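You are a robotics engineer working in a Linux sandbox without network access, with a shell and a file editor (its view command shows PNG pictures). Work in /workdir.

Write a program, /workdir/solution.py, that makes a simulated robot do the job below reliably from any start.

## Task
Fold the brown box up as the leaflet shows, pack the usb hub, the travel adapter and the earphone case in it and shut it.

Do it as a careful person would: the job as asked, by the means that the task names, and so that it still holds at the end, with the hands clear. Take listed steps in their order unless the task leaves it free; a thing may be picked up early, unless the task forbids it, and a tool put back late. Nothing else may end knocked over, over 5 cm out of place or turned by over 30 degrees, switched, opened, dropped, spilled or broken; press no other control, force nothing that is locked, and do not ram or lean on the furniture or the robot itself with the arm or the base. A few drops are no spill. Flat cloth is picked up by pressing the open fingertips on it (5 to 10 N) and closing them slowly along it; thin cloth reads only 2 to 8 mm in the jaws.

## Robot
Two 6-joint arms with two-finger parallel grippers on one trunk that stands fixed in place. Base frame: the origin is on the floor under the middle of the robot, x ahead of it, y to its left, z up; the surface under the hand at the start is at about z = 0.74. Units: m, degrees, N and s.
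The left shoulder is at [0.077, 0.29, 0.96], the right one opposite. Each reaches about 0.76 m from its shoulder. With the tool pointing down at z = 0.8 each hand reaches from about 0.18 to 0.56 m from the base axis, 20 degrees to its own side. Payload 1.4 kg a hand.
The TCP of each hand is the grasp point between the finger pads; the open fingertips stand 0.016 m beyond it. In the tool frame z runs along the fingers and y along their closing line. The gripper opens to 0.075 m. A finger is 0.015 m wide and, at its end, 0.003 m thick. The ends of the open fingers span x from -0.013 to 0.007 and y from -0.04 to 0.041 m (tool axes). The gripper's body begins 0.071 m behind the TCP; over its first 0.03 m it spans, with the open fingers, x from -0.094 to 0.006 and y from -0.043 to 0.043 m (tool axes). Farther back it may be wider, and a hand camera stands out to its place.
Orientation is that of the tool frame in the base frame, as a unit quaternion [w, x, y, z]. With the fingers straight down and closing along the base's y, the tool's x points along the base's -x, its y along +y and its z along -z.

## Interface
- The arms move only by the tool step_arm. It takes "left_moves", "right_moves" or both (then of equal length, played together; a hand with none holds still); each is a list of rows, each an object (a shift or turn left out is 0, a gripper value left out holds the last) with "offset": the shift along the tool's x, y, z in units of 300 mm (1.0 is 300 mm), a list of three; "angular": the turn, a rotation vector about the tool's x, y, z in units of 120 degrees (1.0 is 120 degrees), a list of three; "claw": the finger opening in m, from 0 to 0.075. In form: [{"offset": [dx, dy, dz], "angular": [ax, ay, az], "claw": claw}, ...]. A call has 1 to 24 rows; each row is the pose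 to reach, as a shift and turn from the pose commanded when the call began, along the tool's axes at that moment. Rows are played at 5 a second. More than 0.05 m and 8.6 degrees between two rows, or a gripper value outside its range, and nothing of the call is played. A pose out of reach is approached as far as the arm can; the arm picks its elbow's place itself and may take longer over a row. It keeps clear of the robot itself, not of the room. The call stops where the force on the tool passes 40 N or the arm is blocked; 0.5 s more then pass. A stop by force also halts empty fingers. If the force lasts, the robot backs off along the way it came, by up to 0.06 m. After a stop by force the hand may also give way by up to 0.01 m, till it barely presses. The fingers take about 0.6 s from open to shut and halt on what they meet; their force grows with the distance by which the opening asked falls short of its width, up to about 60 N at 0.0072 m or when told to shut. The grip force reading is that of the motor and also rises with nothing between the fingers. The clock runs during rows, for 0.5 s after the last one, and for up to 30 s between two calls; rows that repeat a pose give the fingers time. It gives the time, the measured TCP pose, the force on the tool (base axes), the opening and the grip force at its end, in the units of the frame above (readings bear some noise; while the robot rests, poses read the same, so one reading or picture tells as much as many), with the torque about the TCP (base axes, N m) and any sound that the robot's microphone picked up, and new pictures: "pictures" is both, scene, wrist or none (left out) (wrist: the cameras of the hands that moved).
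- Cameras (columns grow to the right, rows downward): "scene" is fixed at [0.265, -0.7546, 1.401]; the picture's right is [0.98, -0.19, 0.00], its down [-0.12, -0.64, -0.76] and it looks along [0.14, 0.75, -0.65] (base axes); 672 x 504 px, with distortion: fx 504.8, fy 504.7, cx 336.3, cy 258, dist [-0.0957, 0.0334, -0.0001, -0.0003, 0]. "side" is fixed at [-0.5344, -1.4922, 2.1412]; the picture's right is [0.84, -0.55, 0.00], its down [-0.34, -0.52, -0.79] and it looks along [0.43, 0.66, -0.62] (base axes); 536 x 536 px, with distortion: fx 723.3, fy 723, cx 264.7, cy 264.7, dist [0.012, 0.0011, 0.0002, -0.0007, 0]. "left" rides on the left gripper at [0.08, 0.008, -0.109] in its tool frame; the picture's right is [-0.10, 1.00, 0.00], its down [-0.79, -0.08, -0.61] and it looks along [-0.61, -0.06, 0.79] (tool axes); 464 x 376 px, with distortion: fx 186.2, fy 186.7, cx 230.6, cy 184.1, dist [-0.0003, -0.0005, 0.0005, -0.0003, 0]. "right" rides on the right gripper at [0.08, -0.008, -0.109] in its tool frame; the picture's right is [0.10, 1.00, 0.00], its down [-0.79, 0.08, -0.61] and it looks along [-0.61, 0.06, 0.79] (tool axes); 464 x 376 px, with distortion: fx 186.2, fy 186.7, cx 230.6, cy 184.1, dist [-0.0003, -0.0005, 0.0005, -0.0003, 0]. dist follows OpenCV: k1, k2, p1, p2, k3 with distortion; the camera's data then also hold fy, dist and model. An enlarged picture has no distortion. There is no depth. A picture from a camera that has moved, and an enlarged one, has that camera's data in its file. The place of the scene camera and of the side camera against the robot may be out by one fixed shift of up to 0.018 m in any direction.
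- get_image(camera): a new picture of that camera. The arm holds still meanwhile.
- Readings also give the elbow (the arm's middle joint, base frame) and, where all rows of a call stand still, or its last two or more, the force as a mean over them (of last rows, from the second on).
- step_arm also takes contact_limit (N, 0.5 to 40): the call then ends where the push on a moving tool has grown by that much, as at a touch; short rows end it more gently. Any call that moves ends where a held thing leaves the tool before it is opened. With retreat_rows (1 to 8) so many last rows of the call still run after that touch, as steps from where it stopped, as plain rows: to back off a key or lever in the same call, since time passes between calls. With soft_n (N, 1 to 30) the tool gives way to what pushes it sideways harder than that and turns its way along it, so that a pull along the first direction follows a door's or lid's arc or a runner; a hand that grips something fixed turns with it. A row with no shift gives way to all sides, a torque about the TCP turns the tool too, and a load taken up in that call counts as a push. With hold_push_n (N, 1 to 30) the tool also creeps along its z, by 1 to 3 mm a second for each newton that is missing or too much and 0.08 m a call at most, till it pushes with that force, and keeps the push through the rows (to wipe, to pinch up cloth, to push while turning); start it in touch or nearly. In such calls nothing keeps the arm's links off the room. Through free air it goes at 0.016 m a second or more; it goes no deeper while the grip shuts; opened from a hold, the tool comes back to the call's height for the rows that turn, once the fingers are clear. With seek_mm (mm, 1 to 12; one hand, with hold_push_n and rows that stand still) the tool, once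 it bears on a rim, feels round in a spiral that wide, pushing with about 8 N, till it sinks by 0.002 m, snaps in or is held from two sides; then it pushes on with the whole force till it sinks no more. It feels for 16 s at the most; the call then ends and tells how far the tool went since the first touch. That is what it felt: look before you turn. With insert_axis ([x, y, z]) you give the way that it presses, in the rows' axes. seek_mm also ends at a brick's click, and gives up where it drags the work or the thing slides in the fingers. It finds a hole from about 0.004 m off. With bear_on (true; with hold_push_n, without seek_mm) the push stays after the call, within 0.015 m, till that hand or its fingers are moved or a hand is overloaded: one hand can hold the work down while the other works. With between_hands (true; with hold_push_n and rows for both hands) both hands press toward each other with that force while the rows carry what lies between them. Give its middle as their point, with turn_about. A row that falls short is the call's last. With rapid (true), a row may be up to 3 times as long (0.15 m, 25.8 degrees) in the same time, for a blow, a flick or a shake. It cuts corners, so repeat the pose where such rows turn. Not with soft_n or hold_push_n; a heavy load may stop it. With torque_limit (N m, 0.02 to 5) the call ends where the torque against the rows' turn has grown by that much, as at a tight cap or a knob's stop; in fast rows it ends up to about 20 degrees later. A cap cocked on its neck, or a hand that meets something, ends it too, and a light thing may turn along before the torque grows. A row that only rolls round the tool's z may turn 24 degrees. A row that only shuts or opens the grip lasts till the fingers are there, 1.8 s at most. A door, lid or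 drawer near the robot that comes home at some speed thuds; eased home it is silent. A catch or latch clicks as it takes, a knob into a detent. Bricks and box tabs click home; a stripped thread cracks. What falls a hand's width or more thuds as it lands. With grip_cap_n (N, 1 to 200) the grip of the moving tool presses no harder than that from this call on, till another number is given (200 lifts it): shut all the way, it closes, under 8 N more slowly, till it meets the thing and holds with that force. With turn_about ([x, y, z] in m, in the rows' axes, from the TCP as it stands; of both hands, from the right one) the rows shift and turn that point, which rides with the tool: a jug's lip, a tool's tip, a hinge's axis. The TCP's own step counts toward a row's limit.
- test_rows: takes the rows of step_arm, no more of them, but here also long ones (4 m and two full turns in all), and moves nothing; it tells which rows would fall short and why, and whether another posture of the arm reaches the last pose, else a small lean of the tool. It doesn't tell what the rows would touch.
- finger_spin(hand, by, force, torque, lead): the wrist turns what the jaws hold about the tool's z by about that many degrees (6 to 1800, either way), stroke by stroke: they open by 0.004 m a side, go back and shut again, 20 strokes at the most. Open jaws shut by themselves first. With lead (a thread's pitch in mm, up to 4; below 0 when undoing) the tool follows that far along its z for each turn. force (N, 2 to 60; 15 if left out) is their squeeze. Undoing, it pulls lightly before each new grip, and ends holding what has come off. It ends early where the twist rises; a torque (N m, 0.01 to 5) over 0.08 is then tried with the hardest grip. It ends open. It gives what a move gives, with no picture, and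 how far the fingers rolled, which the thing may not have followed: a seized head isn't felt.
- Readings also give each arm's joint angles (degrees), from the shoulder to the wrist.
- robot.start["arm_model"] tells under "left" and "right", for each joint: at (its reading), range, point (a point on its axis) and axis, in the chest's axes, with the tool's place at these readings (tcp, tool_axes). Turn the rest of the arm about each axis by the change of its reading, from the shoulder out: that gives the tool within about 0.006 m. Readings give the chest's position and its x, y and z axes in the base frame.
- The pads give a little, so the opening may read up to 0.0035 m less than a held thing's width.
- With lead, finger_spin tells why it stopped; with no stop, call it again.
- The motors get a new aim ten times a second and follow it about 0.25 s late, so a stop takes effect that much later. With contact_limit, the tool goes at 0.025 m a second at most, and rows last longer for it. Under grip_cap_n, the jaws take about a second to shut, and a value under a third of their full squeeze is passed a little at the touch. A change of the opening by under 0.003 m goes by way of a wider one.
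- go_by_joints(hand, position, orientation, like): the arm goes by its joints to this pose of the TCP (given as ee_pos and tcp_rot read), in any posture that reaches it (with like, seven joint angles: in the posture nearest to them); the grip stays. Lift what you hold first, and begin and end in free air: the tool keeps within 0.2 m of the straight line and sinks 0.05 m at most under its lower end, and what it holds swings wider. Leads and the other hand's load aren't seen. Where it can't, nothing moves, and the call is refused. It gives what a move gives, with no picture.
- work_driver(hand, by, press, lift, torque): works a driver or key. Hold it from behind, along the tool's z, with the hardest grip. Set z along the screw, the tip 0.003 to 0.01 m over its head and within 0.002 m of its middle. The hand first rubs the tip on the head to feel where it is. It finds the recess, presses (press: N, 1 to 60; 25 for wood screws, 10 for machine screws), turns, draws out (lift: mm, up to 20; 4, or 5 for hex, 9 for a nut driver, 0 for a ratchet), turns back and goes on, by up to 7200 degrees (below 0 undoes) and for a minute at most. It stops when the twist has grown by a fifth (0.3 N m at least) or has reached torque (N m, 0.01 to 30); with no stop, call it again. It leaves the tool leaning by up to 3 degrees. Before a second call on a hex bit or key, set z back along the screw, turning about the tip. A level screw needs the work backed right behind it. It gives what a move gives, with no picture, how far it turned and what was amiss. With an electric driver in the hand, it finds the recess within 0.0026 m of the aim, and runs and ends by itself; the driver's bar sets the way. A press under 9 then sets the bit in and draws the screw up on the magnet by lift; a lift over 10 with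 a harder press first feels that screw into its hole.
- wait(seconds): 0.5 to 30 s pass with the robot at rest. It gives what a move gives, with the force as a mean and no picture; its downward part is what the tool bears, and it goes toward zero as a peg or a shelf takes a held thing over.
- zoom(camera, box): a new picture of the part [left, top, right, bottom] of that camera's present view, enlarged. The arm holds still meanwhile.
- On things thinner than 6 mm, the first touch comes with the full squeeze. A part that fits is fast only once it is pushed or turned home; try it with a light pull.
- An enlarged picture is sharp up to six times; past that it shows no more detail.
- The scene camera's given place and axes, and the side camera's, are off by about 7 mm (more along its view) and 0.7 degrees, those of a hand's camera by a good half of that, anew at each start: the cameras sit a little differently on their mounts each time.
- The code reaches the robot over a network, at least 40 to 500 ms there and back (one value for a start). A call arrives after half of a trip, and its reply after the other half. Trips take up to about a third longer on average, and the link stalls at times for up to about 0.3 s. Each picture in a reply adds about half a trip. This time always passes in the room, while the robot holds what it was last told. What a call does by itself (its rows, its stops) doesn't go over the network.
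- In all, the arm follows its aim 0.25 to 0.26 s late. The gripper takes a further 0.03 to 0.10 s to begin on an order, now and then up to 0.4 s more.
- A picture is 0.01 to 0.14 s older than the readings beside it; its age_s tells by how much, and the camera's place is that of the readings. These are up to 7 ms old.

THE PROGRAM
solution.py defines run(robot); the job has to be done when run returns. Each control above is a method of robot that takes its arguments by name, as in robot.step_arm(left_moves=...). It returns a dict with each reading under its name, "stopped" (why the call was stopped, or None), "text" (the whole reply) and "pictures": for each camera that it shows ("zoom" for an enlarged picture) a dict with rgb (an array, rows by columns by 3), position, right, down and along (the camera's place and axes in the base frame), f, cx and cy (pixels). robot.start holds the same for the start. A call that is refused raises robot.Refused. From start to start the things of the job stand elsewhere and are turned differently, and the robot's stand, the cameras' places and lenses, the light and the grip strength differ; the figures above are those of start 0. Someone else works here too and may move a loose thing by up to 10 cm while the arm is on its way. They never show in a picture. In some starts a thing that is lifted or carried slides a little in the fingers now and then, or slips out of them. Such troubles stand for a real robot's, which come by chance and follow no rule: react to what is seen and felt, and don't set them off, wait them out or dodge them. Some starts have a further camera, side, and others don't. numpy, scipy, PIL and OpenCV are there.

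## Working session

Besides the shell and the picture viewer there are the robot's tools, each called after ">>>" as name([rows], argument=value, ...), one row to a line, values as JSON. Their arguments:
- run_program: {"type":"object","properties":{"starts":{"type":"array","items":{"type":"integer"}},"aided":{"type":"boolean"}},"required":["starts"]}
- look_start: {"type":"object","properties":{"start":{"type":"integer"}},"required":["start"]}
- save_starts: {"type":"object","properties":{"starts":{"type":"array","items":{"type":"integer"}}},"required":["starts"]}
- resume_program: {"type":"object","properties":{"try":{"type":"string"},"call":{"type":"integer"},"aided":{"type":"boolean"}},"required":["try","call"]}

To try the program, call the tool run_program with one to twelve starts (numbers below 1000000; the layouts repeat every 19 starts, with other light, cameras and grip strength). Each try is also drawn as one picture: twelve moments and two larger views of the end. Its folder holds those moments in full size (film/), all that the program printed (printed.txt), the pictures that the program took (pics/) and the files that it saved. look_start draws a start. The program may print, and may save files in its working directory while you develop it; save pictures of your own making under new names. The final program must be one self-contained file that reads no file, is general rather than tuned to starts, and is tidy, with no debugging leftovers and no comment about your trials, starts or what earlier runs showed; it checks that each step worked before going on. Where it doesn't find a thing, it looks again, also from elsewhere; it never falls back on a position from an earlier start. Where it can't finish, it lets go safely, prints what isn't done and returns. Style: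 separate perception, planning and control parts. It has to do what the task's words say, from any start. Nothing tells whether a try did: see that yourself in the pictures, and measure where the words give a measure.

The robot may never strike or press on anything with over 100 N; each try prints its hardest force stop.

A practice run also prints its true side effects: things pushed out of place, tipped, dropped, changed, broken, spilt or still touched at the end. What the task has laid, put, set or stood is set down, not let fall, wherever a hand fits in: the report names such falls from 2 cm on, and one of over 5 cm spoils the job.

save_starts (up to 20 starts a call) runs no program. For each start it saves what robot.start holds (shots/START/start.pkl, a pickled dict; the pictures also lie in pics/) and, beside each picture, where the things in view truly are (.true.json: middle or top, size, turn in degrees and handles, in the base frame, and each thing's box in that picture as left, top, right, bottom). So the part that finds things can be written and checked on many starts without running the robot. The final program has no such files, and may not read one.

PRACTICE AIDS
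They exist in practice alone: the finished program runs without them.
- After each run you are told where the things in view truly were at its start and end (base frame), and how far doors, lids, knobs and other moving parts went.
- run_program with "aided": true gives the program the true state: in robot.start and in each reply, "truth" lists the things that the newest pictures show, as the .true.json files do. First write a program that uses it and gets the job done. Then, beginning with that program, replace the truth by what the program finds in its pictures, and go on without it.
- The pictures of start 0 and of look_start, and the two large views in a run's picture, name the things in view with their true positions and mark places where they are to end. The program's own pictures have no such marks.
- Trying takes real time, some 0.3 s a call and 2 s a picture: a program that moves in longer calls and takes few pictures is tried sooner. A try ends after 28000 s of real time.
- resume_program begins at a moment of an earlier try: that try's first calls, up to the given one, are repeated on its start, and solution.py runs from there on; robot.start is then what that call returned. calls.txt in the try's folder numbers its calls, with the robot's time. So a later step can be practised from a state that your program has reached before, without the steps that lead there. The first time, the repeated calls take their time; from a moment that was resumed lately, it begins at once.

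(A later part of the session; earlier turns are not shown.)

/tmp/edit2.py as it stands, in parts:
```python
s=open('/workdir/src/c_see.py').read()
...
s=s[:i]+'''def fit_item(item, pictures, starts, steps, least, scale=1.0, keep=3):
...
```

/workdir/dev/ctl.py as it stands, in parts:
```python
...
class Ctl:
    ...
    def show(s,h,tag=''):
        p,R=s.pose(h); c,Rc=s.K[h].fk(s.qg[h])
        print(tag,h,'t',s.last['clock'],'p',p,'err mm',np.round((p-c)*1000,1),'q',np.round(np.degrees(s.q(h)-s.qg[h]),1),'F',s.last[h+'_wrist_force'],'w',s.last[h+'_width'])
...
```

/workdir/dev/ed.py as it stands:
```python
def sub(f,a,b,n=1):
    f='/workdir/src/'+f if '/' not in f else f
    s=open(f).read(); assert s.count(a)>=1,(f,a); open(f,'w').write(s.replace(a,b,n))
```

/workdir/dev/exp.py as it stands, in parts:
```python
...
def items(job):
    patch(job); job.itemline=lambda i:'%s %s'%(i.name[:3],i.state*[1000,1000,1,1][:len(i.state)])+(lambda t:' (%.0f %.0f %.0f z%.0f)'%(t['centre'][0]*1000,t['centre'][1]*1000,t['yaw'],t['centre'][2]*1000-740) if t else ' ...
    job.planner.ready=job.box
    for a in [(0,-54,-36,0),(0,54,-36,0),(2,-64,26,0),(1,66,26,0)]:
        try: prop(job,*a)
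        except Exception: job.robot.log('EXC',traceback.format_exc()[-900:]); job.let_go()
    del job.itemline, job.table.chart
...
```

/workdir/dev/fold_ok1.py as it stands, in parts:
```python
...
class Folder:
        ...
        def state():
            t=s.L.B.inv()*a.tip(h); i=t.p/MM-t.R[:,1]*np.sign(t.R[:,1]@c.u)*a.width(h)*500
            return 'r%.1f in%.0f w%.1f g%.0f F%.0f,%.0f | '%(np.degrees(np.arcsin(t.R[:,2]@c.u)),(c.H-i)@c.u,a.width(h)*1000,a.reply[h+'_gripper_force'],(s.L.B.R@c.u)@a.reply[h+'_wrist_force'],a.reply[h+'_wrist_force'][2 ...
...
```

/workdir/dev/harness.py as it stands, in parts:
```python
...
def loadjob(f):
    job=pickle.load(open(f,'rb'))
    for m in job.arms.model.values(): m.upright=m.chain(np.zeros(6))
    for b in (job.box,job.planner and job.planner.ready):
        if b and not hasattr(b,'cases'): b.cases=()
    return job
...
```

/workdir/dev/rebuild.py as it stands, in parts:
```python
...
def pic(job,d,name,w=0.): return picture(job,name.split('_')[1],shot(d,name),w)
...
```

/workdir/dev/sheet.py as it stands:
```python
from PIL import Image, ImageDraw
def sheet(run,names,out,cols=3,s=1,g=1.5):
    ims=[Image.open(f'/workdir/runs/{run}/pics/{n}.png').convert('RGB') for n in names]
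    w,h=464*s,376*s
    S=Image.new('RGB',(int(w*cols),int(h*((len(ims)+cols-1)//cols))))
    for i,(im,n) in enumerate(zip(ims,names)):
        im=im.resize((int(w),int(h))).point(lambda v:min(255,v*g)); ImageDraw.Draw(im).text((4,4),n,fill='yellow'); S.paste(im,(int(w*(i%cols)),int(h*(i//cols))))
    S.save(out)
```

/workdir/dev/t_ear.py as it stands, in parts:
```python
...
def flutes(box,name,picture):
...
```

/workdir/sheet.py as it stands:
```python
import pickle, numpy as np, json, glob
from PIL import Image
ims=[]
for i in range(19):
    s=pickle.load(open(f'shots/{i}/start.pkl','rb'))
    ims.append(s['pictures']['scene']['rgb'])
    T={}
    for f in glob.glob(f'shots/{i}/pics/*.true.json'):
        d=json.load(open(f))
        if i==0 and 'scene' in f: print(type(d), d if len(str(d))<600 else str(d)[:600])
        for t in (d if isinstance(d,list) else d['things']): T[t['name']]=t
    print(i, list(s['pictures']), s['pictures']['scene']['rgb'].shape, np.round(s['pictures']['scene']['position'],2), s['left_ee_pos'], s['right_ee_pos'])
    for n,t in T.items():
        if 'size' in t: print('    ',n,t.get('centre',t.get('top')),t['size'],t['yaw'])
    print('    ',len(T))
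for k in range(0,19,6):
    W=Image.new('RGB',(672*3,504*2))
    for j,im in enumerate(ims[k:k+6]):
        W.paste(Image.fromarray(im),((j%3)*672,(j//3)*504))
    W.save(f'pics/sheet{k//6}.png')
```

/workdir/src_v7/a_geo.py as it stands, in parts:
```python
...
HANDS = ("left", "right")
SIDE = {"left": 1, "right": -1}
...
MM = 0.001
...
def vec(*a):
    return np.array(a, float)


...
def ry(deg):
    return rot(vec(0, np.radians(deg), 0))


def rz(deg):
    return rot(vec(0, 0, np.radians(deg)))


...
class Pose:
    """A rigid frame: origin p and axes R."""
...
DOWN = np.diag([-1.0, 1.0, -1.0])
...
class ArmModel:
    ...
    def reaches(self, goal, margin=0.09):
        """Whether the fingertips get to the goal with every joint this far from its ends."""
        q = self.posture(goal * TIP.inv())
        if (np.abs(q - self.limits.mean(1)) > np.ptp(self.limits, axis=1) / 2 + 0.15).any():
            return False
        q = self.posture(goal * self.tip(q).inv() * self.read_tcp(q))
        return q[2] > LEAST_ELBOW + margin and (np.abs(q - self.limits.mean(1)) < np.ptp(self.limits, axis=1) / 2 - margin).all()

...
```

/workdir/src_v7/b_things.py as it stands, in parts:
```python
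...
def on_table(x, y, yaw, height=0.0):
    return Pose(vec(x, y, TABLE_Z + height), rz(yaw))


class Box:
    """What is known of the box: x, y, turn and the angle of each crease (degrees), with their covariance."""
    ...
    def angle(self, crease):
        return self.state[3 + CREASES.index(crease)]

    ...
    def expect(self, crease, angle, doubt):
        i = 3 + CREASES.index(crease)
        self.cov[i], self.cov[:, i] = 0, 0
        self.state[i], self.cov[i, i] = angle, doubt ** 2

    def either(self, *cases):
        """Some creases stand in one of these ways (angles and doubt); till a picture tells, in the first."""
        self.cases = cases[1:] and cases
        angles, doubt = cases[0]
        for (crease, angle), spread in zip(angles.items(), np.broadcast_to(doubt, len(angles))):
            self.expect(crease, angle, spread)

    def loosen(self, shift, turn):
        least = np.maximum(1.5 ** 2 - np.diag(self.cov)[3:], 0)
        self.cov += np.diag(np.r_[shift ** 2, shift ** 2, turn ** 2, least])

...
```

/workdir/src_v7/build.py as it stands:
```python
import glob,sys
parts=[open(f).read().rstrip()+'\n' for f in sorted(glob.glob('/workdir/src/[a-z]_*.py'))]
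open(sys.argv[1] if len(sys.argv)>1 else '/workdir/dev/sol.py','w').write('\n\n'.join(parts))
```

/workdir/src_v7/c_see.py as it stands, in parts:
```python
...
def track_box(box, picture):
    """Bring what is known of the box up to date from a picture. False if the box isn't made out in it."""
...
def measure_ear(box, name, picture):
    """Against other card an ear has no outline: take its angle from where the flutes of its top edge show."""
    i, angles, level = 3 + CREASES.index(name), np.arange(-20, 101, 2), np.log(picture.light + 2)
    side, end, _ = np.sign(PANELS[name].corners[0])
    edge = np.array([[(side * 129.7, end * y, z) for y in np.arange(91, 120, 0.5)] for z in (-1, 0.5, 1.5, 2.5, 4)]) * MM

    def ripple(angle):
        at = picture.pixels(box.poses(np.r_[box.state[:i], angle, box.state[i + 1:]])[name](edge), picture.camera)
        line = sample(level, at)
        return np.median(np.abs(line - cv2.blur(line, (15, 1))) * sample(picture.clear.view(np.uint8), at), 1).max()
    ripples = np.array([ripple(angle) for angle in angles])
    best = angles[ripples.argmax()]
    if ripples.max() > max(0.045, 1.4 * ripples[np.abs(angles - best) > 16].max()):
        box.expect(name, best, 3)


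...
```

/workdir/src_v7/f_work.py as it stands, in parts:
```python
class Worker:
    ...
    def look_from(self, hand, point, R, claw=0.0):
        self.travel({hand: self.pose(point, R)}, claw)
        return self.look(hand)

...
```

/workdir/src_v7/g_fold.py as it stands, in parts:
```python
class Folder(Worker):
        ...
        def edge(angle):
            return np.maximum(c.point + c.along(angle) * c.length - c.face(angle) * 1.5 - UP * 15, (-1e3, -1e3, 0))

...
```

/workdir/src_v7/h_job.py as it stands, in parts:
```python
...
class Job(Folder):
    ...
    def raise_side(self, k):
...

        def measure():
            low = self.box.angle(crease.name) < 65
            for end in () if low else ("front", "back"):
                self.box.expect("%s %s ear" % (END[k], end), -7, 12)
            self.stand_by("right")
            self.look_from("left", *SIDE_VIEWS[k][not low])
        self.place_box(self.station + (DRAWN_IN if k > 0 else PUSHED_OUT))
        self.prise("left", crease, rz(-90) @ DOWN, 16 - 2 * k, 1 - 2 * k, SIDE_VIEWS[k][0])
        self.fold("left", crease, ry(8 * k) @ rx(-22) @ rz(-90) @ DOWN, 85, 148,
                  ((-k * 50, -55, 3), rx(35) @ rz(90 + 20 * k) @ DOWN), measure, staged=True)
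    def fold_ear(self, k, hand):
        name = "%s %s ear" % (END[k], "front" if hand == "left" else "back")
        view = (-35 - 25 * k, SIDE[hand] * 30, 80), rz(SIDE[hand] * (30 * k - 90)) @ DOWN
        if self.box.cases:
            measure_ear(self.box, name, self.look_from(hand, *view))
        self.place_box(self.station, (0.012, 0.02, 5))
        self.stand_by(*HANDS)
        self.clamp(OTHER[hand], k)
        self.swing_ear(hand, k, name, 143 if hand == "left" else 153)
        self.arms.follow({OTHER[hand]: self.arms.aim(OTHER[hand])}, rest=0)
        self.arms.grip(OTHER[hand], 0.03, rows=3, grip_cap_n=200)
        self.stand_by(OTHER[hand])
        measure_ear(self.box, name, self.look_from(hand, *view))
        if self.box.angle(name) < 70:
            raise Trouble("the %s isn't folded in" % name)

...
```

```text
truly, parts that move: brown box right front ear turns from 90 (shut) to 0 (open) degrees: 0 at the start, -18.8 to 148.5 on the way, 89.6 at the end; brown box front wall turns from 90 (shut) to 0 (open) degrees: 0 at the start, -0.2 to 90.6 on the way, 89.4 at the end; brown box lid turns from 90 (shut) to 0 (open) degrees: -0 at the start, -1 to 94.6 on the way, 94.6 at the end; brown box right side turns from 90 (shut) to 0 (open) degrees: 0 at the start, 0 to 143 on the way, 89.7 at the end; brown box wall top turns from 90 (shut) to 0 (open) degrees: 0 at the start, 0 to 89.5 on the way, 87.6 at the end; brown box inner wall turns from 90 (shut) to 0 (open) degrees: 0 at the start, 0 to 131.4 on the way, 91.7 at the end; brown box back wall turns from 90 (shut) to 0 (open) degrees: -0 at the start, -0.5 to 90.5 on the way, 87.7 at the end; brown box right lid wing turns from 90 (shut) to 0 (open) degrees: 0 at the start, 0 to 157.1 on the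 way, 89.4 at the end
The box is folded, packed and shut.

start 70: the program ran to its end; ended at 1583 s after 733 calls; force stops 0; side effects: none; picture: runs/108_start70/film.png
truly, at the start (base frame, m): brown box middle [0.303, 0.1, 0.741], turned -158.0 degrees; usb hub middle [0.482, 0.266, 0.749], turned 13.0 degrees; brown box inside top [0.304, 0.099, 0.743], turned -158.0 degrees; travel adapter middle [0.514, 0.019, 0.754], turned -86.0 degrees; earphone case middle [0.524, -0.258, 0.752], turned 42.0 degrees; brown box left front ear middle [0.359, 0.245, 0.741], turned to -0.0 degrees (shut 90.0, open 0.0); brown box front wall middle [0.261, 0.204, 0.741], turned to -0.0 degrees (shut 90.0, open 0.0); brown box wall top middle [0.25, 0.231, 0.741], turned to -0.0 degrees (shut 90.0, open 0.0); brown box inner wall middle [0.239, 0.257, 0.741], turned to -0.0 degrees (shut 90.0, open 0.0); brown box right back ear middle [0.246, -0.043, 0.741], turned to 0.0 degrees (shut 90.0, open 0.0); brown box left side middle [0.402, 0.141, 0.741], turned to -0.0 degrees (shut 90.0, open 0.0); brown box right lid wing middle [0.297, -0.142, 0.741], turned to 0.0 degrees (shut 90.0, open 0.0); brown box back wall middle [0.345, -0.004, 0.741], turned to -0.0 degrees (shut 90.0, open 0.0); brown box lid middle [0.386, -0.103, 0.741], turned to 0.0 degrees (shut 90.0, open 0.0); brown box right front ear middle [0.161, 0.164, 0.741], turned to -0.0 degrees (shut 90.0, open 0.0); brown box right side middle [0.204, 0.06, 0.741], turned to -0.0 degrees (shut 90.0, open 0.0)
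truly, at the end (base frame, m): brown box middle [0.396, 0.052, 0.741], turned -177.0 degrees; usb hub middle [0.393, 0.016, 0.752], turned 3.0 degrees; brown box inside top [0.396, 0.05, 0.743], turned -177.0 degrees; travel adapter middle [0.427, 0.081, 0.757], turned 3.0 degrees; earphone case middle [0.358, 0.073, 0.755], turned -1.0 degrees; brown box wall top middle [0.392, 0.136, 0.793], turned to 88.2 degrees (shut 90.0, open 0.0); brown box front wall middle [0.392, 0.139, 0.767], turned to 89.4 degrees (shut 90.0, open 0.0); brown box inner wall middle [0.392, 0.132, 0.768], turned to 91.0 degrees (shut 90.0, open 0.0); brown box lid flap middle [0.392, 0.127, 0.765], turned to 85.1 degrees (shut 90.0, open 0.0); lattice grid middle [0.362, -0.495, 0.749], turned 0.0 degrees; brown box right side middle [0.315, 0.048, 0.767], turned to 89.7 degrees (shut 90.0, open 0.0); brown box lid middle [0.397, 0.045, 0.789], turned to 94.6 degrees (shut 90.0, open 0.0); brown box right lid wing middle [0.319, 0.043, 0.769], turned to 89.3 degrees (shut 90.0, open 0.0); brown box right back ear middle [0.348, -0.034, 0.767], turned to 89.6 degrees (shut 90.0, open 0.0); brown box back wall middle [0.401, -0.035, 0.767], turned to 87.7 degrees (shut 90.0, open 0.0); brown box left side middle [0.478, 0.057, 0.767], turned to 89.7 degrees (shut 90.0, open 0.0)
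truly, parts that move: brown box left front ear turns from 90 (shut) to 0 (open) degrees: -0 at the start, -15 to 143.1 on the way, 89.6 at the end; brown box front wall turns from 90 (shut) to 0 (open) degrees: -0 at the start, -0.3 to 90.6 on the way, 89.4 at the end; brown box wall top turns from 90 (shut) to 0 (open) degrees: -0 at the start, -0 to 90.4 on the way, 88.2 at the end; brown box inner wall turns from 90 (shut) to 0 (open) degrees: -0 at the start, -0 to 134 on the way, 91 at the end; brown box right back ear turns from 90 (shut) to 0 (open) degrees: 0 at the start, -47.1 to 158.1 on the way, 89.6 at the end; brown box left side turns from 90 (shut) to 0 (open) degrees: -0 at the start, -0 to 141.8 on the way, 89.7 at the end; brown box right lid wing turns from 90 (shut) to 0 (open) degrees: 0 at the start, 0 to 160.5 on the way, 89.3 at the end; brown box back wall turns from 90 (shut) to 0 (open) degrees: -0 at the start, -0.8 to 90.5 on the way, 87.7 at the end
The box is folded, packed and shut.

start 78: the program ran to its end; ended at 1828 s after 890 calls; force stops 1, the hardest at 40 N; side effects: none; picture: runs/108_start78/film.png
truly, at the start (base frame, m): brown box middle [0.395, -0.042, 0.741], turned -153.0 degrees; usb hub middle [0.587, 0.229, 0.749], turned 70.0 degrees; brown box inside top [0.396, -0.044, 0.743], turned -153.0 degrees; travel adapter middle [0.602, 0.04, 0.754], turned -133.0 degrees; earphone case middle [0.603, -0.16, 0.754], turned 119.0 degrees; brown box inner wall middle [0.319, 0.109, 0.741], turned to 0.0 degrees (shut 90.0, open 0.0); brown box right back ear middle [0.349, -0.19, 0.741], turned to 0.0 degrees (shut 90.0, open 0.0); brown box wall top middle [0.332, 0.084, 0.741],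 turned to 0.0 degrees (shut 90.0, open 0.0); brown box front wall middle [0.345, 0.058, 0.741], turned to 0.0 degrees (shut 90.0, open 0.0); brown box back wall middle [0.445, -0.143, 0.741], turned to -0.0 degrees (shut 90.0, open 0.0); brown box right side middle [0.299, -0.09, 0.741], turned to 0.0 degrees (shut 90.0, open 0.0); brown box right front ear middle [0.249, 0.01, 0.741], turned to 0.0 degrees (shut 90.0, open 0.0); brown box left front ear middle [0.441, 0.106, 0.742], turned to -0.0 degrees (shut 90.0, open 0.0); brown box right lid wing middle [0.408, -0.285, 0.742], turned to -0.0 degrees (shut 90.0, open 0.0); brown box lid middle [0.493, -0.239, 0.742], turned to 0.0 degrees (shut 90.0, open 0.0); brown box left back ear middle [0.541, -0.095, 0.742], turned to 0.0 degrees (shut 90.0, open 0.0)
truly, at the end (base frame, m): brown box middle [0.385, 0.034, 0.741], turned 179.0 degrees; usb hub middle [0.378, -0.003, 0.752], turned 178.0 degrees; brown box inside top [0.385, 0.032, 0.743], turned 179.0 degrees; travel adapter middle [0.414, 0.067, 0.757], turned -91.0 degrees; earphone case middle [0.346, 0.058, 0.755], turned 178.0 degrees; brown box wall top middle [0.387, 0.117, 0.793], turned to 87.2 degrees (shut 90.0, open 0.0); brown box right front ear middle [0.335, 0.119, 0.766], turned to 89.6 degrees (shut 90.0, open 0.0); brown box front wall middle [0.387, 0.121, 0.767], turned to 89.5 degrees (shut 90.0, open 0.0); brown box inner wall middle [0.387, 0.114, 0.768], turned to 92.0 degrees (shut 90.0, open 0.0); brown box lid flap middle [0.387, 0.109, 0.766], turned to 85.6 degrees (shut 90.0, open 0.0); brown box left front ear middle [0.439, 0.116, 0.767], turned to 89.6 degrees (shut 90.0, open 0.0); door lever middle [0.089, 0.514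, 1.021], turned to -0.0 degrees (shut 0.0, open 40.0); brown box right back ear middle [0.33, -0.047, 0.766], turned to 91.0 degrees (shut 90.0, open 0.0); brown box back wall middle [0.383, -0.054, 0.767], turned to 87.8 degrees (shut 90.0, open 0.0); brown box right side middle [0.304, 0.036, 0.767], turned to 91.2 degrees (shut 90.0, open 0.0); brown box right lid wing middle [0.308, 0.032, 0.77], turned to 89.4 degrees (shut 90.0, open 0.0)
truly, parts that move: brown box inner wall turns from 90 (shut) to 0 (open) degrees: 0 at the start, 0 to 138.2 on the way, 92 at the end; brown box right back ear turns from 90 (shut) to 0 (open) degrees: 0 at the start, -66.7 to 160.6 on the way, 91 at the end; brown box wall top turns from 90 (shut) to 0 (open) degrees: 0 at the start, -0.1 to 89.4 on the way, 87.2 at the end; brown box front wall turns from 90 (shut) to 0 (open) degrees: 0 at the start, -1.7 to 90.6 on the way, 89.5 at the end; brown box back wall turns from 90 (shut) to 0 (open) degrees: -0 at the start, -0.3 to 90.5 on the way, 87.8 at the end; brown box right side turns from 90 (shut) to 0 (open) degrees: 0 at the start, 0 to 157.5 on the way, 91.2 at the end; brown box right front ear turns from 90 (shut) to 0 (open) degrees: 0 at the start, -66.8 to 155.2 on the way, 89.6 at the end; brown box left front ear turns from 90 (shut) to 0 (open) degrees: -0 at the start, -13.3 to 144.5 on the way, 89.6 at the end
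The box is folded, packed and shut.

start 83: the program ran to its end; ended at 1765 s after 717 calls; force stops 0; side effects: none; picture: runs/108_start83/film.png
truly, at the start (base frame, m): brown box middle [0.366, 0.018, 0.741], turned 166.0 degrees; usb hub middle [0.527, 0.242, 0.749], turned 126.0 degrees; brown box inside top [0.365, 0.016, 0.743], turned 166.0 degrees; travel adapter middle [0.53, -0.091, 0.754], turned -51.0 degrees; earphone case middle [0.533, -0.241, 0.752], turned -70.0 degrees; lattice grid middle [0.362, -0.495, 0.749], turned 0.0 degrees; brown box right front ear middle [0.29, 0.153, 0.741], turned to -0.0 degrees (shut 90.0, open 0.0); brown box front wall middle [0.394, 0.127, 0.741], turned to -0.0 degrees (shut 90.0, open 0.0); brown box right side middle [0.262, 0.044, 0.741], turned to -0.0 degrees (shut 90.0, open 0.0); brown box wall top middle [0.401, 0.155, 0.741], turned to -0.0 degrees (shut 90.0, open 0.0); brown box inner wall middle [0.408, 0.182, 0.741], turned to -0.0 degrees (shut 90.0, open 0.0); brown box left front ear middle [0.498, 0.1, 0.741], turned to -0.0 degrees (shut 90.0, open 0.0); brown box right back ear middle [0.235, -0.064, 0.741], turned to 0.0 degrees (shut 90.0, open 0.0); brown box left side middle [0.47, -0.009, 0.741], turned to -0.0 degrees (shut 90.0, open 0.0); brown box back wall middle [0.338, -0.091, 0.741], turned to -0.0 degrees (shut 90.0, open 0.0); brown box lid flap middle [0.286, -0.294, 0.741], turned to 0.0 degrees (shut 90.0, open 0.0)
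truly, at the end (base frame, m): brown box middle [0.399, 0.055, 0.741], turned 179.0 degrees; usb hub middle [0.396, 0.018, 0.752], turned 179.0 degrees; brown box inside top [0.399, 0.053, 0.743], turned 179.0 degrees; travel adapter middle [0.431, 0.087, 0.757], turned -92.0 degrees; earphone case middle [0.367, 0.081, 0.755], turned -1.0 degrees; brown box wall top middle [0.401, 0.139, 0.793], turned to 86.8 degrees (shut 90.0, open 0.0); brown box right front ear middle [0.349, 0.14, 0.767], turned to 89.6 degrees (shut 90.0, open 0.0); brown box front wall middle [0.401, 0.142, 0.767], turned to 89.4 degrees (shut 90.0, open 0.0); brown box inner wall middle [0.401, 0.135, 0.768], turned to 92.4 degrees (shut 90.0, open 0.0); brown box lid flap middle [0.401, 0.13, 0.765], turned to 85.2 degrees (shut 90.0, open 0.0); lattice grid middle [0.362, -0.495, 0.749], turned 0.0 degrees; brown box left front ear middle [0.454, 0.137, 0.767], turned to 89.6 degrees (shut 90.0, open 0.0); brown box right side middle [0.318, 0.057, 0.767], turned to 90.1 degrees (shut 90.0, open 0.0); brown box right lid wing middle [0.322, 0.053, 0.769], turned to 89.4 degrees (shut 90.0, open 0.0); brown box lid middle [0.399, 0.048, 0.789], turned to 94.6 degrees (shut 90.0, open 0.0); brown box right back ear middle [0.344, -0.027, 0.767], turned to 89.5 degrees (shut 90.0, open 0.0)
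truly, parts that move: brown box right front ear turns from 90 (shut) to 0 (open) degrees: -0 at the start, -51.9 to 146.7 on the way, 89.6 at the end; brown box front wall turns from 90 (shut) to 0 (open) degrees: -0 at the start, -0.2 to 90.6 on the way, 89.4 at the end; brown box right side turns from 90 (shut) to 0 (open) degrees: -0 at the start, -0 to 152.9 on the way, 90.1 at the end; brown box wall top turns from 90 (shut) to 0 (open) degrees: -0 at the start, -0 to 89.6 on the way, 86.8 at the end; brown box inner wall turns from 90 (shut) to 0 (open) degrees: -0 at the start, -0 to 137.4 on the way, 92.4 at the end; brown box left front ear turns from 90 (shut) to 0 (open) degrees: -0 at the start, -11.4 to 147 on the way, 89.6 at the end; brown box right back ear turns from 90 (shut) to 0 (open) degrees: 0 at the start, -51.9 to 157.6 on the way, 89.5 at the end; brown box left side turns from 90 (shut) to 0 (open) degrees: -0 at the start, -0 to 140.1 on the way, 89.7 at the end
The box is folded, packed and shut.

start 85: the program ran to its end; ended at 1607 s after 720 calls; force stops 0; side effects: none; picture: runs/108_start85/film.png
truly, at the start (base frame, m): brown box middle [0.309, 0.004, 0.741], turned 147.0 degrees; usb hub middle [0.525, 0.104, 0.749], turned -177.0 degrees; brown box inside top [0.308, 0.003, 0.743], turned 147.0 degrees; travel adapter middle [0.509, -0.044, 0.754], turned 167.0 degrees; earphone case middle [0.454, -0.265, 0.752], turned 38.0 degrees; brown box right front ear middle [0.281, 0.157, 0.741], turned to -0.0 degrees (shut 90.0, open 0.0); brown box front wall middle [0.371, 0.098, 0.741], turned to -0.0 degrees (shut 90.0, open 0.0); brown box wall top middle [0.387, 0.122, 0.741], turned to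 -0.0 degrees (shut 90.0, open 0.0); brown box inner wall middle [0.402, 0.146, 0.741], turned to -0.0 degrees (shut 90.0, open 0.0); brown box right side middle [0.22, 0.063, 0.741], turned to -0.0 degrees (shut 90.0, open 0.0); brown box left front ear middle [0.46, 0.039, 0.741], turned to -0.0 degrees (shut 90.0, open 0.0); brown box left side middle [0.399, -0.055, 0.741], turned to -0.0 degrees (shut 90.0, open 0.0); brown box left back ear middle [0.337, -0.148, 0.741], turned to 0.0 degrees (shut 90.0, open 0.0); brown box back wall middle [0.248, -0.09, 0.741], turned to -0.0 degrees (shut 90.0, open 0.0); brown box left lid wing middle [0.268, -0.235, 0.741], turned to 0.0 degrees (shut 90.0, open 0.0); brown box right back ear middle [0.159, -0.031, 0.741], turned to 0.0 degrees (shut 90.0, open 0.0)
truly, at the end (base frame, m): brown box middle [0.396, 0.065, 0.741], turned 178.0 degrees; usb hub middle [0.388, 0.03, 0.752], turned 177.0 degrees; brown box inside top [0.396, 0.063, 0.743], turned 178.0 degrees; travel adapter middle [0.428, 0.094, 0.757], turned 88.0 degrees; earphone case middle [0.358, 0.09, 0.755], turned -3.0 degrees; brown box wall top middle [0.399, 0.148, 0.793], turned to 86.8 degrees (shut 90.0, open 0.0); brown box right front ear middle [0.347, 0.15, 0.767], turned to 89.6 degrees (shut 90.0, open 0.0); brown box front wall middle [0.399, 0.152, 0.767], turned to 89.4 degrees (shut 90.0, open 0.0); brown box inner wall middle [0.399, 0.145, 0.768], turned to 92.4 degrees (shut 90.0, open 0.0); brown box lid flap middle [0.399, 0.14, 0.765], turned to 85.3 degrees (shut 90.0, open 0.0); brown box left front ear middle [0.452, 0.146, 0.767], turned to 89.6 degrees (shut 90.0, open 0.0); lattice grid middle [0.362, -0.495, 0.749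], turned 0.0 degrees; brown box right side middle [0.314, 0.068, 0.767], turned to 89.7 degrees (shut 90.0, open 0.0); brown box right lid wing middle [0.318, 0.064, 0.77], turned to 88.7 degrees (shut 90.0, open 0.0); brown box lid middle [0.396, 0.058, 0.789], turned to 94.5 degrees (shut 90.0, open 0.0); brown box right back ear middle [0.339, -0.016, 0.767], turned to 89.5 degrees (shut 90.0, open 0.0)
truly, parts that move: brown box right front ear turns from 90 (shut) to 0 (open) degrees: -0 at the start, -24.5 to 150.9 on the way, 89.6 at the end; brown box front wall turns from 90 (shut) to 0 (open) degrees: -0 at the start, -0.3 to 90.6 on the way, 89.4 at the end; brown box wall top turns from 90 (shut) to 0 (open) degrees: -0 at the start, -0 to 89.3 on the way, 86.8 at the end; brown box inner wall turns from 90 (shut) to 0 (open) degrees: -0 at the start, -0 to 137 on the way, 92.4 at the end; brown box right side turns from 90 (shut) to 0 (open) degrees: -0 at the start, -0 to 145.1 on the way, 89.7 at the end; brown box left front ear turns from 90 (shut) to 0 (open) degrees: -0 at the start, -23.8 to 150.2 on the way, 89.6 at the end; brown box left side turns from 90 (shut) to 0 (open) degrees: -0 at the start, -0 to 144.8 on the way, 89.7 at the end; brown box left back ear turns from 90 (shut) to 0 (open) degrees: 0 at the start, -23.7 to 155.1 on the way, 89.5 at the end
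The box is folded, packed and shut.

start 87: the program ran to its end; ended at 1652 s after 766 calls; force stops 0; side effects: none; picture: runs/108_start87/film.png
truly, at the start (base frame, m): brown box middle [0.341, 0.015, 0.741], turned -173.0 degrees; usb hub middle [0.574, 0.154, 0.749], turned -62.0 degrees; brown box inside top [0.341, 0.014, 0.743], turned -173.0 degrees; travel adapter middle [0.476, 0.306, 0.754], turned -91.0 degrees; earphone case middle [0.573, -0.025, 0.752], turned 65.0 degrees; brown box right back ear middle [0.248, -0.108, 0.741], turned to 0.0 degrees (shut 90.0, open 0.0); brown box right side middle [0.234, 0.003, 0.741], turned to -0.0 degrees (shut 90.0, open 0.0); brown box back wall middle [0.354, -0.096, 0.741], turned to -0.0 degrees (shut 90.0, open 0.0); brown box inner wall middle [0.321, 0.184, 0.741], turned to -0.0 degrees (shut 90.0, open 0.0); brown box wall top middle [0.324, 0.155, 0.741], turned to -0.0 degrees (shut 90.0, open 0.0); brown box front wall middle [0.328, 0.127, 0.741], turned to -0.0 degrees (shut 90.0, open 0.0); brown box right lid wing middle [0.271, -0.217, 0.741], turned to 0.0 degrees (shut 90.0, open 0.0); brown box lid middle [0.367, -0.202, 0.741], turned to 0.0 degrees (shut 90.0, open 0.0); brown box right front ear middle [0.221, 0.114, 0.741], turned to -0.0 degrees (shut 90.0, open 0.0); brown box left front ear middle [0.434, 0.14, 0.741], turned to -0.0 degrees (shut 90.0, open 0.0); brown box left back ear middle [0.46, -0.083, 0.741], turned to 0.0 degrees (shut 90.0, open 0.0)
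truly, at the end (base frame, m): brown box middle [0.401, 0.047, 0.741], turned 179.0 degrees; usb hub middle [0.398, 0.01, 0.752], turned 0.0 degrees; brown box inside top [0.401, 0.045, 0.743], turned 179.0 degrees; travel adapter middle [0.432, 0.076, 0.757], turned 90.0 degrees; earphone case middle [0.365, 0.072, 0.755], turned 178.0 degrees; brown box wall top middle [0.402, 0.131, 0.793], turned to 87.3 degrees (shut 90.0, open 0.0); brown box right front ear middle [0.349, 0.131, 0.767], turned to 89.6 degrees (shut 90.0, open 0.0); brown box front wall middle [0.402, 0.134, 0.767], turned to 89.5 degrees (shut 90.0, open 0.0); brown box inner wall middle [0.402, 0.127, 0.768], turned to 92.2 degrees (shut 90.0, open 0.0); brown box lid flap middle [0.402, 0.122, 0.766], turned to 85.0 degrees (shut 90.0, open 0.0); brown box left front ear middle [0.454, 0.13, 0.767], turned to 89.6 degrees (shut 90.0, open 0.0); lattice grid middle [0.412, -0.495, 0.749], turned 0.0 degrees; brown box right side middle [0.319, 0.048, 0.767], turned to 89.6 degrees (shut 90.0, open 0.0); brown box right lid wing middle [0.324, 0.043, 0.77], turned to 89.2 degrees (shut 90.0, open 0.0); brown box lid middle [0.401, 0.04, 0.79], turned to 94.4 degrees (shut 90.0, open 0.0); brown box right back ear middle [0.347, -0.036, 0.767], turned to 89.6 degrees (shut 90.0, open 0.0)
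truly, parts that move: brown box right back ear turns from 90 (shut) to 0 (open) degrees: 0 at the start, -29.6 to 156.9 on the way, 89.6 at the end; brown box right side turns from 90 (shut) to 0 (open) degrees: -0 at the start, -0 to 147.3 on the way, 89.6 at the end; brown box back wall turns from 90 (shut) to 0 (open) degrees: -0 at the start, -0.1 to 90.5 on the way, 87.7 at the end; brown box inner wall turns from 90 (shut) to 0 (open) degrees: -0 at the start, -0 to 128.4 on the way, 92.2 at the end; brown box wall top turns from 90 (shut) to 0 (open) degrees: -0 at the start, -0 to 89.7 on the way, 87.3 at the end; brown box front wall turns from 90 (shut) to 0 (open) degrees: -0 at the start, -0.2 to 90.6 on the way, 89.5 at the end; brown box right lid wing turns from 90 (shut) to 0 (open) degrees: 0 at the start, 0 to 153.6 on the way, 89.2 at the end; brown box lid turns from 90 (shut) to 0 (open) degrees: 0 at the start, -0.6 to 94.4 on the way, 94.4 at the end
The box is folded, packed and shut.

start 92: the program ran to its end; ended at 1261 s after 561 calls; force stops 0; side effects: none; picture: runs/108_start92/film.png
truly, at the start (base frame, m): brown box middle [0.355, -0.095, 0.742], turned -168.0 degrees; usb hub middle [0.513, 0.123, 0.749], turned -105.0 degrees; brown box inside top [0.356, -0.097, 0.743], turned -168.0 degrees; travel adapter middle [0.546, -0.008, 0.754], turned 177.0 degrees; earphone case middle [0.516, -0.25, 0.754], turned -59.0 degrees; brown box inner wall middle [0.32, 0.071, 0.742], turned to -0.0 degrees (shut 90.0, open 0.0); brown box wall top middle [0.326, 0.043, 0.742], turned to -0.0 degrees (shut 90.0, open 0.0); brown box front wall middle [0.332, 0.015, 0.742], turned to -0.0 degrees (shut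 90.0, open 0.0); brown box right back ear middle [0.273, -0.226, 0.741], turned to 0.0 degrees (shut 90.0, open 0.0); brown box back wall middle [0.378, -0.205, 0.742], turned to -0.0 degrees (shut 90.0, open 0.0); brown box left front ear middle [0.437, 0.037, 0.742], turned to -0.0 degrees (shut 90.0, open 0.0); brown box right front ear middle [0.227, -0.007, 0.741], turned to 0.0 degrees (shut 90.0, open 0.0); brown box right lid wing middle [0.306, -0.333, 0.742], turned to -0.0 degrees (shut 90.0, open 0.0); brown box lid middle [0.4, -0.31, 0.742], turned to 0.0 degrees (shut 90.0, open 0.0); brown box right side middle [0.25, -0.117, 0.741], turned to 0.0 degrees (shut 90.0, open 0.0); brown box left back ear middle [0.483, -0.182, 0.742], turned to 0.0 degrees (shut 90.0, open 0.0)
truly, at the end (base frame, m): brown box middle [0.405, 0.03, 0.741], turned 179.0 degrees; usb hub middle [0.51, 0.305, 0.749], turned -178.0 degrees; brown box inside top [0.405, 0.028, 0.743], turned 179.0 degrees; travel adapter middle [0.376, 0.302, 0.754], turned -180.0 degrees; earphone case middle [0.277, 0.304, 0.752], turned -79.0 degrees; brown box lid flap middle [0.4, -0.292, 0.742], turned to 0.2 degrees (shut 90.0, open 0.0); brown box right lid wing middle [0.304, -0.191, 0.742], turned to 0.2 degrees (shut 90.0, open 0.0); brown box inner wall middle [0.408, 0.196, 0.755], turned to 30.7 degrees (shut 90.0, open 0.0); brown box right front ear middle [0.323, 0.143, 0.767], turned to 9.5 degrees (shut 90.0, open 0.0); brown box lid middle [0.401, -0.19, 0.742], turned to -0.3 degrees (shut 90.0, open 0.0); brown box wall top middle [0.408, 0.171, 0.742], turned to -0.4 degrees (shut 90.0, open 0.0); brown box front wall middle [0.407, 0.142, 0.742], turned to 0.3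 degrees (shut 90.0, open 0.0); brown box left lid wing middle [0.498, -0.195, 0.742], turned to 0.2 degrees (shut 90.0, open 0.0); brown box left front ear middle [0.465, 0.116, 0.773], turned to 82.4 degrees (shut 90.0, open 0.0); brown box right back ear middle [0.343, -0.051, 0.774], turned to 92.6 degrees (shut 90.0, open 0.0); brown box back wall middle [0.403, -0.083, 0.742], turned to 0.2 degrees (shut 90.0, open 0.0)
truly, parts that move: brown box inner wall turns from 90 (shut) to 0 (open) degrees: -0 at the start, -0 to 60.2 on the way, 30.7 at the end; brown box wall top turns from 90 (shut) to 0 (open) degrees: -0 at the start, -0.5 to 9.9 on the way, -0.4 at the end; brown box front wall turns from 90 (shut) to 0 (open) degrees: -0 at the start, -0.3 to 0.4 on the way, 0.3 at the end; brown box right back ear turns from 90 (shut) to 0 (open) degrees: 0 at the start, -59.4 to 159.3 on the way, 92.6 at the end; brown box back wall turns from 90 (shut) to 0 (open) degrees: -0 at the start, -0.2 to 0.3 on the way, 0.2 at the end; brown box left front ear turns from 90 (shut) to 0 (open) degrees: -0 at the start, -14.3 to 142.1 on the way, 82.4 at the end; brown box right front ear turns from 90 (shut) to 0 (open) degrees: 0 at the start, -59.4 to 37.1 on the way, 9.5 at the end; brown box right lid wing turns from 90 (shut) to 0 (open) degrees: -0 at the start, -0 to 0.2 on the way, 0.2 at the end
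Not done: lock the front wall, fold the flap, fold the near wing, fold the far wing, raise the back wall, pack the items, shut the lid, take the hands away (the front wall isn't rolled in).

start 94: the program ran to its end; ended at 1573 s after 725 calls; force stops 0; side effects: none; picture: runs/108_start94/film.png
truly, at the start (base frame, m): brown box middle [0.32, 0.051, 0.741], turned 178.0 degrees; usb hub middle [0.53, 0.223, 0.749], turned -22.0 degrees; brown box inside top [0.32, 0.049, 0.743], turned 178.0 degrees; travel adapter middle [0.522, 0.045, 0.754], turned -100.0 degrees; earphone case middle [0.527, -0.077, 0.752], turned -64.0 degrees; brown box front wall middle [0.323, 0.163, 0.741], turned to -0.0 degrees (shut 90.0, open 0.0); brown box wall top middle [0.323, 0.192, 0.741], turned to -0.0 degrees (shut 90.0, open 0.0); brown box inner wall middle [0.324, 0.22, 0.741], turned to 0.0 degrees (shut 90.0, open 0.0); brown box right front ear middle [0.216, 0.166, 0.741], turned to -0.0 degrees (shut 90.0, open 0.0); brown box right back ear middle [0.21, -0.058, 0.741], turned to 0.0 degrees (shut 90.0, open 0.0); brown box back wall middle [0.317, -0.062, 0.741], turned to -0.0 degrees (shut 90.0, open 0.0); brown box left front ear middle [0.43, 0.16, 0.741], turned to -0.0 degrees (shut 90.0, open 0.0); brown box right side middle [0.212, 0.053, 0.741], turned to -0.0 degrees (shut 90.0, open 0.0); brown box right lid wing middle [0.217, -0.169, 0.741], turned to 0.0 degrees (shut 90.0, open 0.0); brown box lid middle [0.314, -0.169, 0.741], turned to 0.0 degrees (shut 90.0, open 0.0); brown box left side middle [0.427, 0.048, 0.741], turned to -0.0 degrees (shut 90.0, open 0.0)
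truly, at the end (base frame, m): brown box middle [0.399, 0.059, 0.741], turned 178.0 degrees; usb hub middle [0.394, 0.02, 0.752], turned -3.0 degrees; brown box inside top [0.399, 0.057, 0.743], turned 178.0 degrees; travel adapter middle [0.432, 0.087, 0.757], turned -92.0 degrees; earphone case middle [0.37, 0.082, 0.755], turned -4.0 degrees; lattice grid middle [0.362, -0.395, 0.749], turned 0.0 degrees; brown box wall top middle [0.403, 0.143, 0.793], turned to 87.1 degrees (shut 90.0, open 0.0); brown box right front ear middle [0.35, 0.145, 0.767], turned to 89.6 degrees (shut 90.0, open 0.0); brown box front wall middle [0.403, 0.146, 0.767], turned to 89.4 degrees (shut 90.0, open 0.0); brown box inner wall middle [0.403, 0.139, 0.768], turned to 92.1 degrees (shut 90.0, open 0.0); brown box lid flap middle [0.402, 0.135, 0.765], turned to 86.5 degrees (shut 90.0, open 0.0); brown box left front ear middle [0.455, 0.14, 0.767], turned to 89.6 degrees (shut 90.0, open 0.0); brown box right side middle [0.318, 0.062, 0.767], turned to 89.6 degrees (shut 90.0, open 0.0); brown box right lid wing middle [0.322, 0.059, 0.769], turned to 88.2 degrees (shut 90.0, open 0.0); brown box lid middle [0.399, 0.053, 0.789], turned to 93.5 degrees (shut 90.0, open 0.0); brown box back wall middle [0.396, -0.028, 0.767], turned to 88.8 degrees (shut 90.0, open 0.0)
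truly, parts that move: brown box front wall turns from 90 (shut) to 0 (open) degrees: -0 at the start, -0.5 to 90.6 on the way, 89.4 at the end; brown box wall top turns from 90 (shut) to 0 (open) degrees: -0 at the start, -0 to 89.3 on the way, 87.1 at the end; brown box inner wall turns from 90 (shut) to 0 (open) degrees: 0 at the start, 0 to 130.3 on the way, 92.1 at the end; brown box right front ear turns from 90 (shut) to 0 (open) degrees: -0 at the start, -18.3 to 148.2 on the way, 89.6 at the end; brown box right back ear turns from 90 (shut) to 0 (open) degrees: 0 at the start, -18.2 to 155.9 on the way, 91 at the end; brown box back wall turns from 90 (shut) to 0 (open) degrees: -0 at the start, -0.1 to 90.5 on the way, 88.8 at the end; brown box left front ear turns from 90 (shut) to 0 (open) degrees: -0 at the start, -19.3 to 143.2 on the way, 89.6 at the end; brown box right side turns from 90 (shut) to 0 (open) degrees: -0 at the start, -0 to 142.8 on the way, 89.6 at the end
The box is folded, packed and shut.
```

```bash
cd /workdir; python - <<'E'
import sys,glob,os; sys.path.insert(0,'dev')
from sheet import sheet
N=lambda r:[os.path.basename(f)[:-4] for f in sorted(glob.glob(f'runs/{r}/pics/*.png'),key=lambda f:int(os.path.basename(f).split('_')[0]))]
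n=N('108_start92'); print(n[-26:]); sheet('108_start92',n[-22:-6],'/tmp/a.png',cols=4,s=0.75,g=1.3)
n=N('108_start69'); sheet('108_start69',n[-3:],'/tmp/b.png',cols=3,s=0.7,g=1.2)
E
```

```text
['275_left', '286_left', '288_left', '304_left', '307_left', '333_left', '336_left', '363_left', '369_left', '380_left', '392_left', '404_right', '416_right', '428_left', '441_left', '448_left', '459_right', '473_right', '477_left', '480_left', '513_left', '516_left', '550_left', '553_left', '586_left', '589_left']
```

View /tmp/a.png

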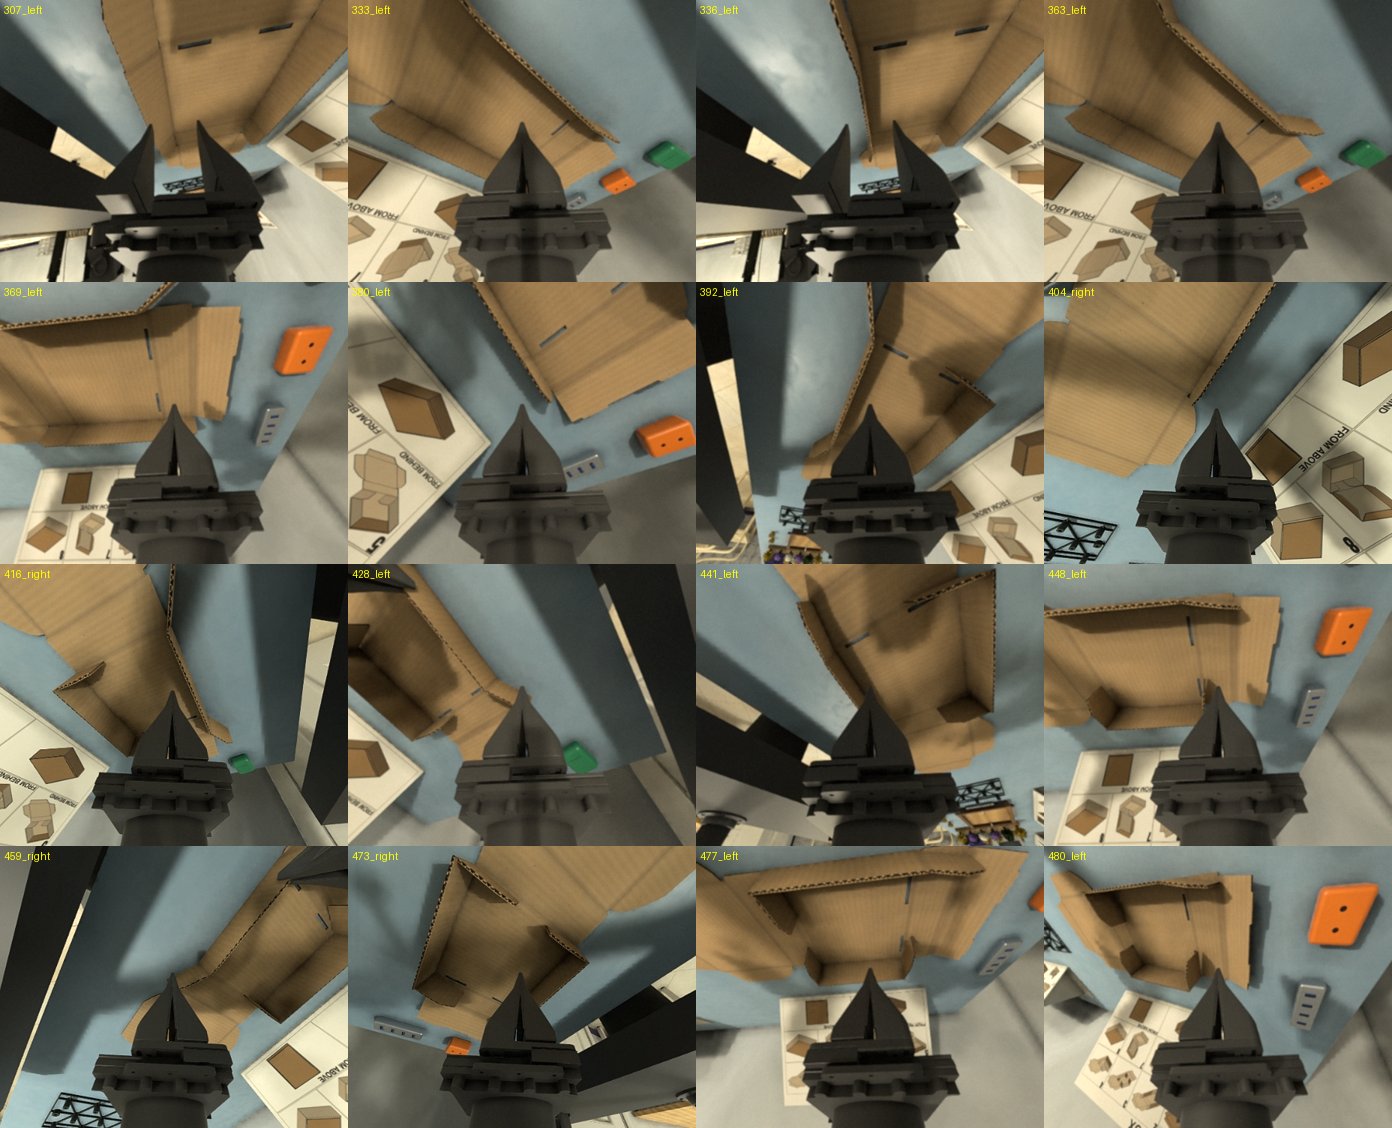

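View /tmp/b.png

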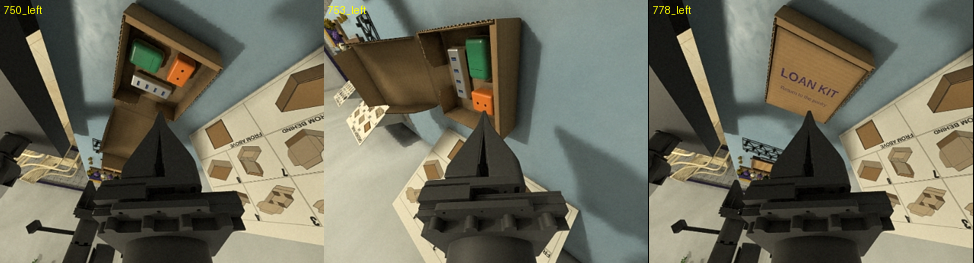

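```bash
cd /workdir; python - <<'E'
import sys; sys.path.insert(0,'dev')
from ed import sub
sub('c_see.py','''    """Against other card an ear has no outline: take its angle from where the flutes of its top edge show."""''',
 '''    """Against other card an ear has no outline: take its angle from the flutes of its top edge. False if none show."""''')
sub('c_see.py','''    if ripples.max() > max(0.045, 1.4 * ripples[np.abs(angles - best) > 16].max()):
        box.expect(name, best, 3)
''','''    if ripples.max() < max(0.045, 1.4 * ripples[np.abs(angles - best) > 16].max()):
        return False
    box.expect(name, best, 3)
    return True
''')
sub('h_job.py','''        view = (-35 - 25 * k, SIDE[hand] * 30, 80), rz(SIDE[hand] * (30 * k - 90)) @ DOWN
        if self.box.cases:
            measure_ear(self.box, name, self.look_from(hand, *view))
''','''
        def measure():
            for view in (((-35 - 25 * k, SIDE[hand] * 30, 80), rz(SIDE[hand] * (30 * k - 90)) @ DOWN),
                         ((-20, SIDE[hand] * 20, 110), ry(-20) @ DOWN)):
                if measure_ear(self.box, name, self.look_from(hand, *view)):
                    return
        if self.box.cases:
            measure()
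''')
sub('h_job.py','''        measure_ear(self.box, name, self.look_from(hand, *view))
        if self.box.angle(name) < 70:''','''        measure()
        if self.box.angle(name) < 70:''')
E
python src/build.py; python dev/rebuild.py 108_start92; cat > dev/t_ear4.py <<'E'
import sys,re; sys.path.insert(0,'/workdir/dev')
from t_ear import *
job=loadjob('/workdir/dev/j_108_start92.pkl'); d='/workdir/runs/108_start92'
b=Box(*job.station); e='near front ear'
for c,a in {'near side':88,'far side':88,'inner wall':24,'far front ear':83,'far back ear':89,e:-25,'near back ear':-25}.items(): b.expect(c,a,8)
b.loosen(0.02,4)
for n in ['416_right','428_left','441_left','448_left','473_right','477_left','480_left']:
    if n[:3]=='441': b.either(({e:83},6),({e:-30},20))
    if n[:3]=='473': b.expect('near back ear',90,6)
    p=pic(job,d,n); b.loosen(.006,2); ok=track_box(b,p); c=copy.deepcopy(b); m=measure_ear(c,e,p); a,s=flutes(b,e,p)
    print(n,ok,b.state[:3]*[1000,1000,1],'side %.0f ear %.0f'%(b.angle('near side'),b.angle(e)),m,c.angle(e),a[s.argmax()],s.max().round(3))
for h in HANDS:
  for y in (0.0,0.05,0.12):
    for x in (0.37,0.405): print(h,job.arms.model[h].reaches(on_table(x,y,0)*Pose(vec(-20,SIDE[h]*20,110)*MM,ry(-20)@DOWN)),end=' ')
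E
python dev/t_ear4.py; python - <<'E'
import glob,os
for r in sorted(glob.glob('/workdir/runs/108_*')):
    n=[os.path.basename(f)[:-4] for f in sorted(glob.glob(r+'/pics/*.png'),key=lambda f:int(os.path.basename(f).split('_')[0]))]
    print(r[-8:],''.join(x.split('_')[1][0] for x in n[18:]).split('lrlrlrlrlrlrlrlr')[-1])
E
```

```text
[0.4 0.  0. ] [0.4 0.  0.3] ['152_left', '163_left', '175_left']
416_right True [386.5  23.3  -0.9] side 86 ear -29 False -28.881549532079372 -28.0 0.028
428_left True [384.5  21.7  -0.9] side 86 ear -29 False -28.538542811776587 116.0 0.021
441_left True [409.5  -0.1  -8.9] side 90 ear 83 True 10.0 10.0 0.1
448_left True [392.8  24.4  -1.2] side 91 ear 83 True 8.0 8.0 0.194
473_right True [394.3  27.8  -1.2] side 91 ear 83 False 82.9516223077475 -50.0 0.0
477_left True [396.9  27.7  -1.2] side 92 ear 83 True 8.0 8.0 0.15
480_left True [394.   25.4  -1.5] side 92 ear 83 True 10.0 10.0 0.111
left True left True left True left True left True left True right True right True right True right True right True right True start101 llllllllllllllllllllllllllllllllllllllllllllrrllrrlllrrrrrrrrrrrrrrrrrrlrllllllllllll
start124 lllllllllllllllllllllllllllllllrrllrrlllrrrrrrrrrrrrrrrrrllrllllllllllll
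_start69 llllllllllllllllllllllllllrrllrrlllrrrrrrrrrrrrrrrrrllrllllllllllll
_start70 llllllllllllllllllllllllllllrrllrrlllrrrrrrrrrllrrrrrrrllrllllllllllll
_start78 llllllllllllllllllllllllllllrrlllllrrllllllllllrrrrrrrrrrrrrrrrrlrllllllllllllll
_start83 llllllllllllllllllllllllllllrrllrrlllrrrrrrrrrrrrrrrlrllllllllllllll
_start85 llllllllllllllllllllllllllrrllrrlllrrrrrrrrrrrrrrrrrlrllllllllllll
_start87 lllllllllllllllllllllllllllllrrllrrlllrrrrrrrrrrrrrrrrrrrrrllrllllllllllll
_start92 llllllllllllllllllllllllrrlllrrllllllll
_start94 llllllllllllllllllllllllllllrrllrrlllrrrrrrrrrrrrrrrrrrlrllllllllllll
```

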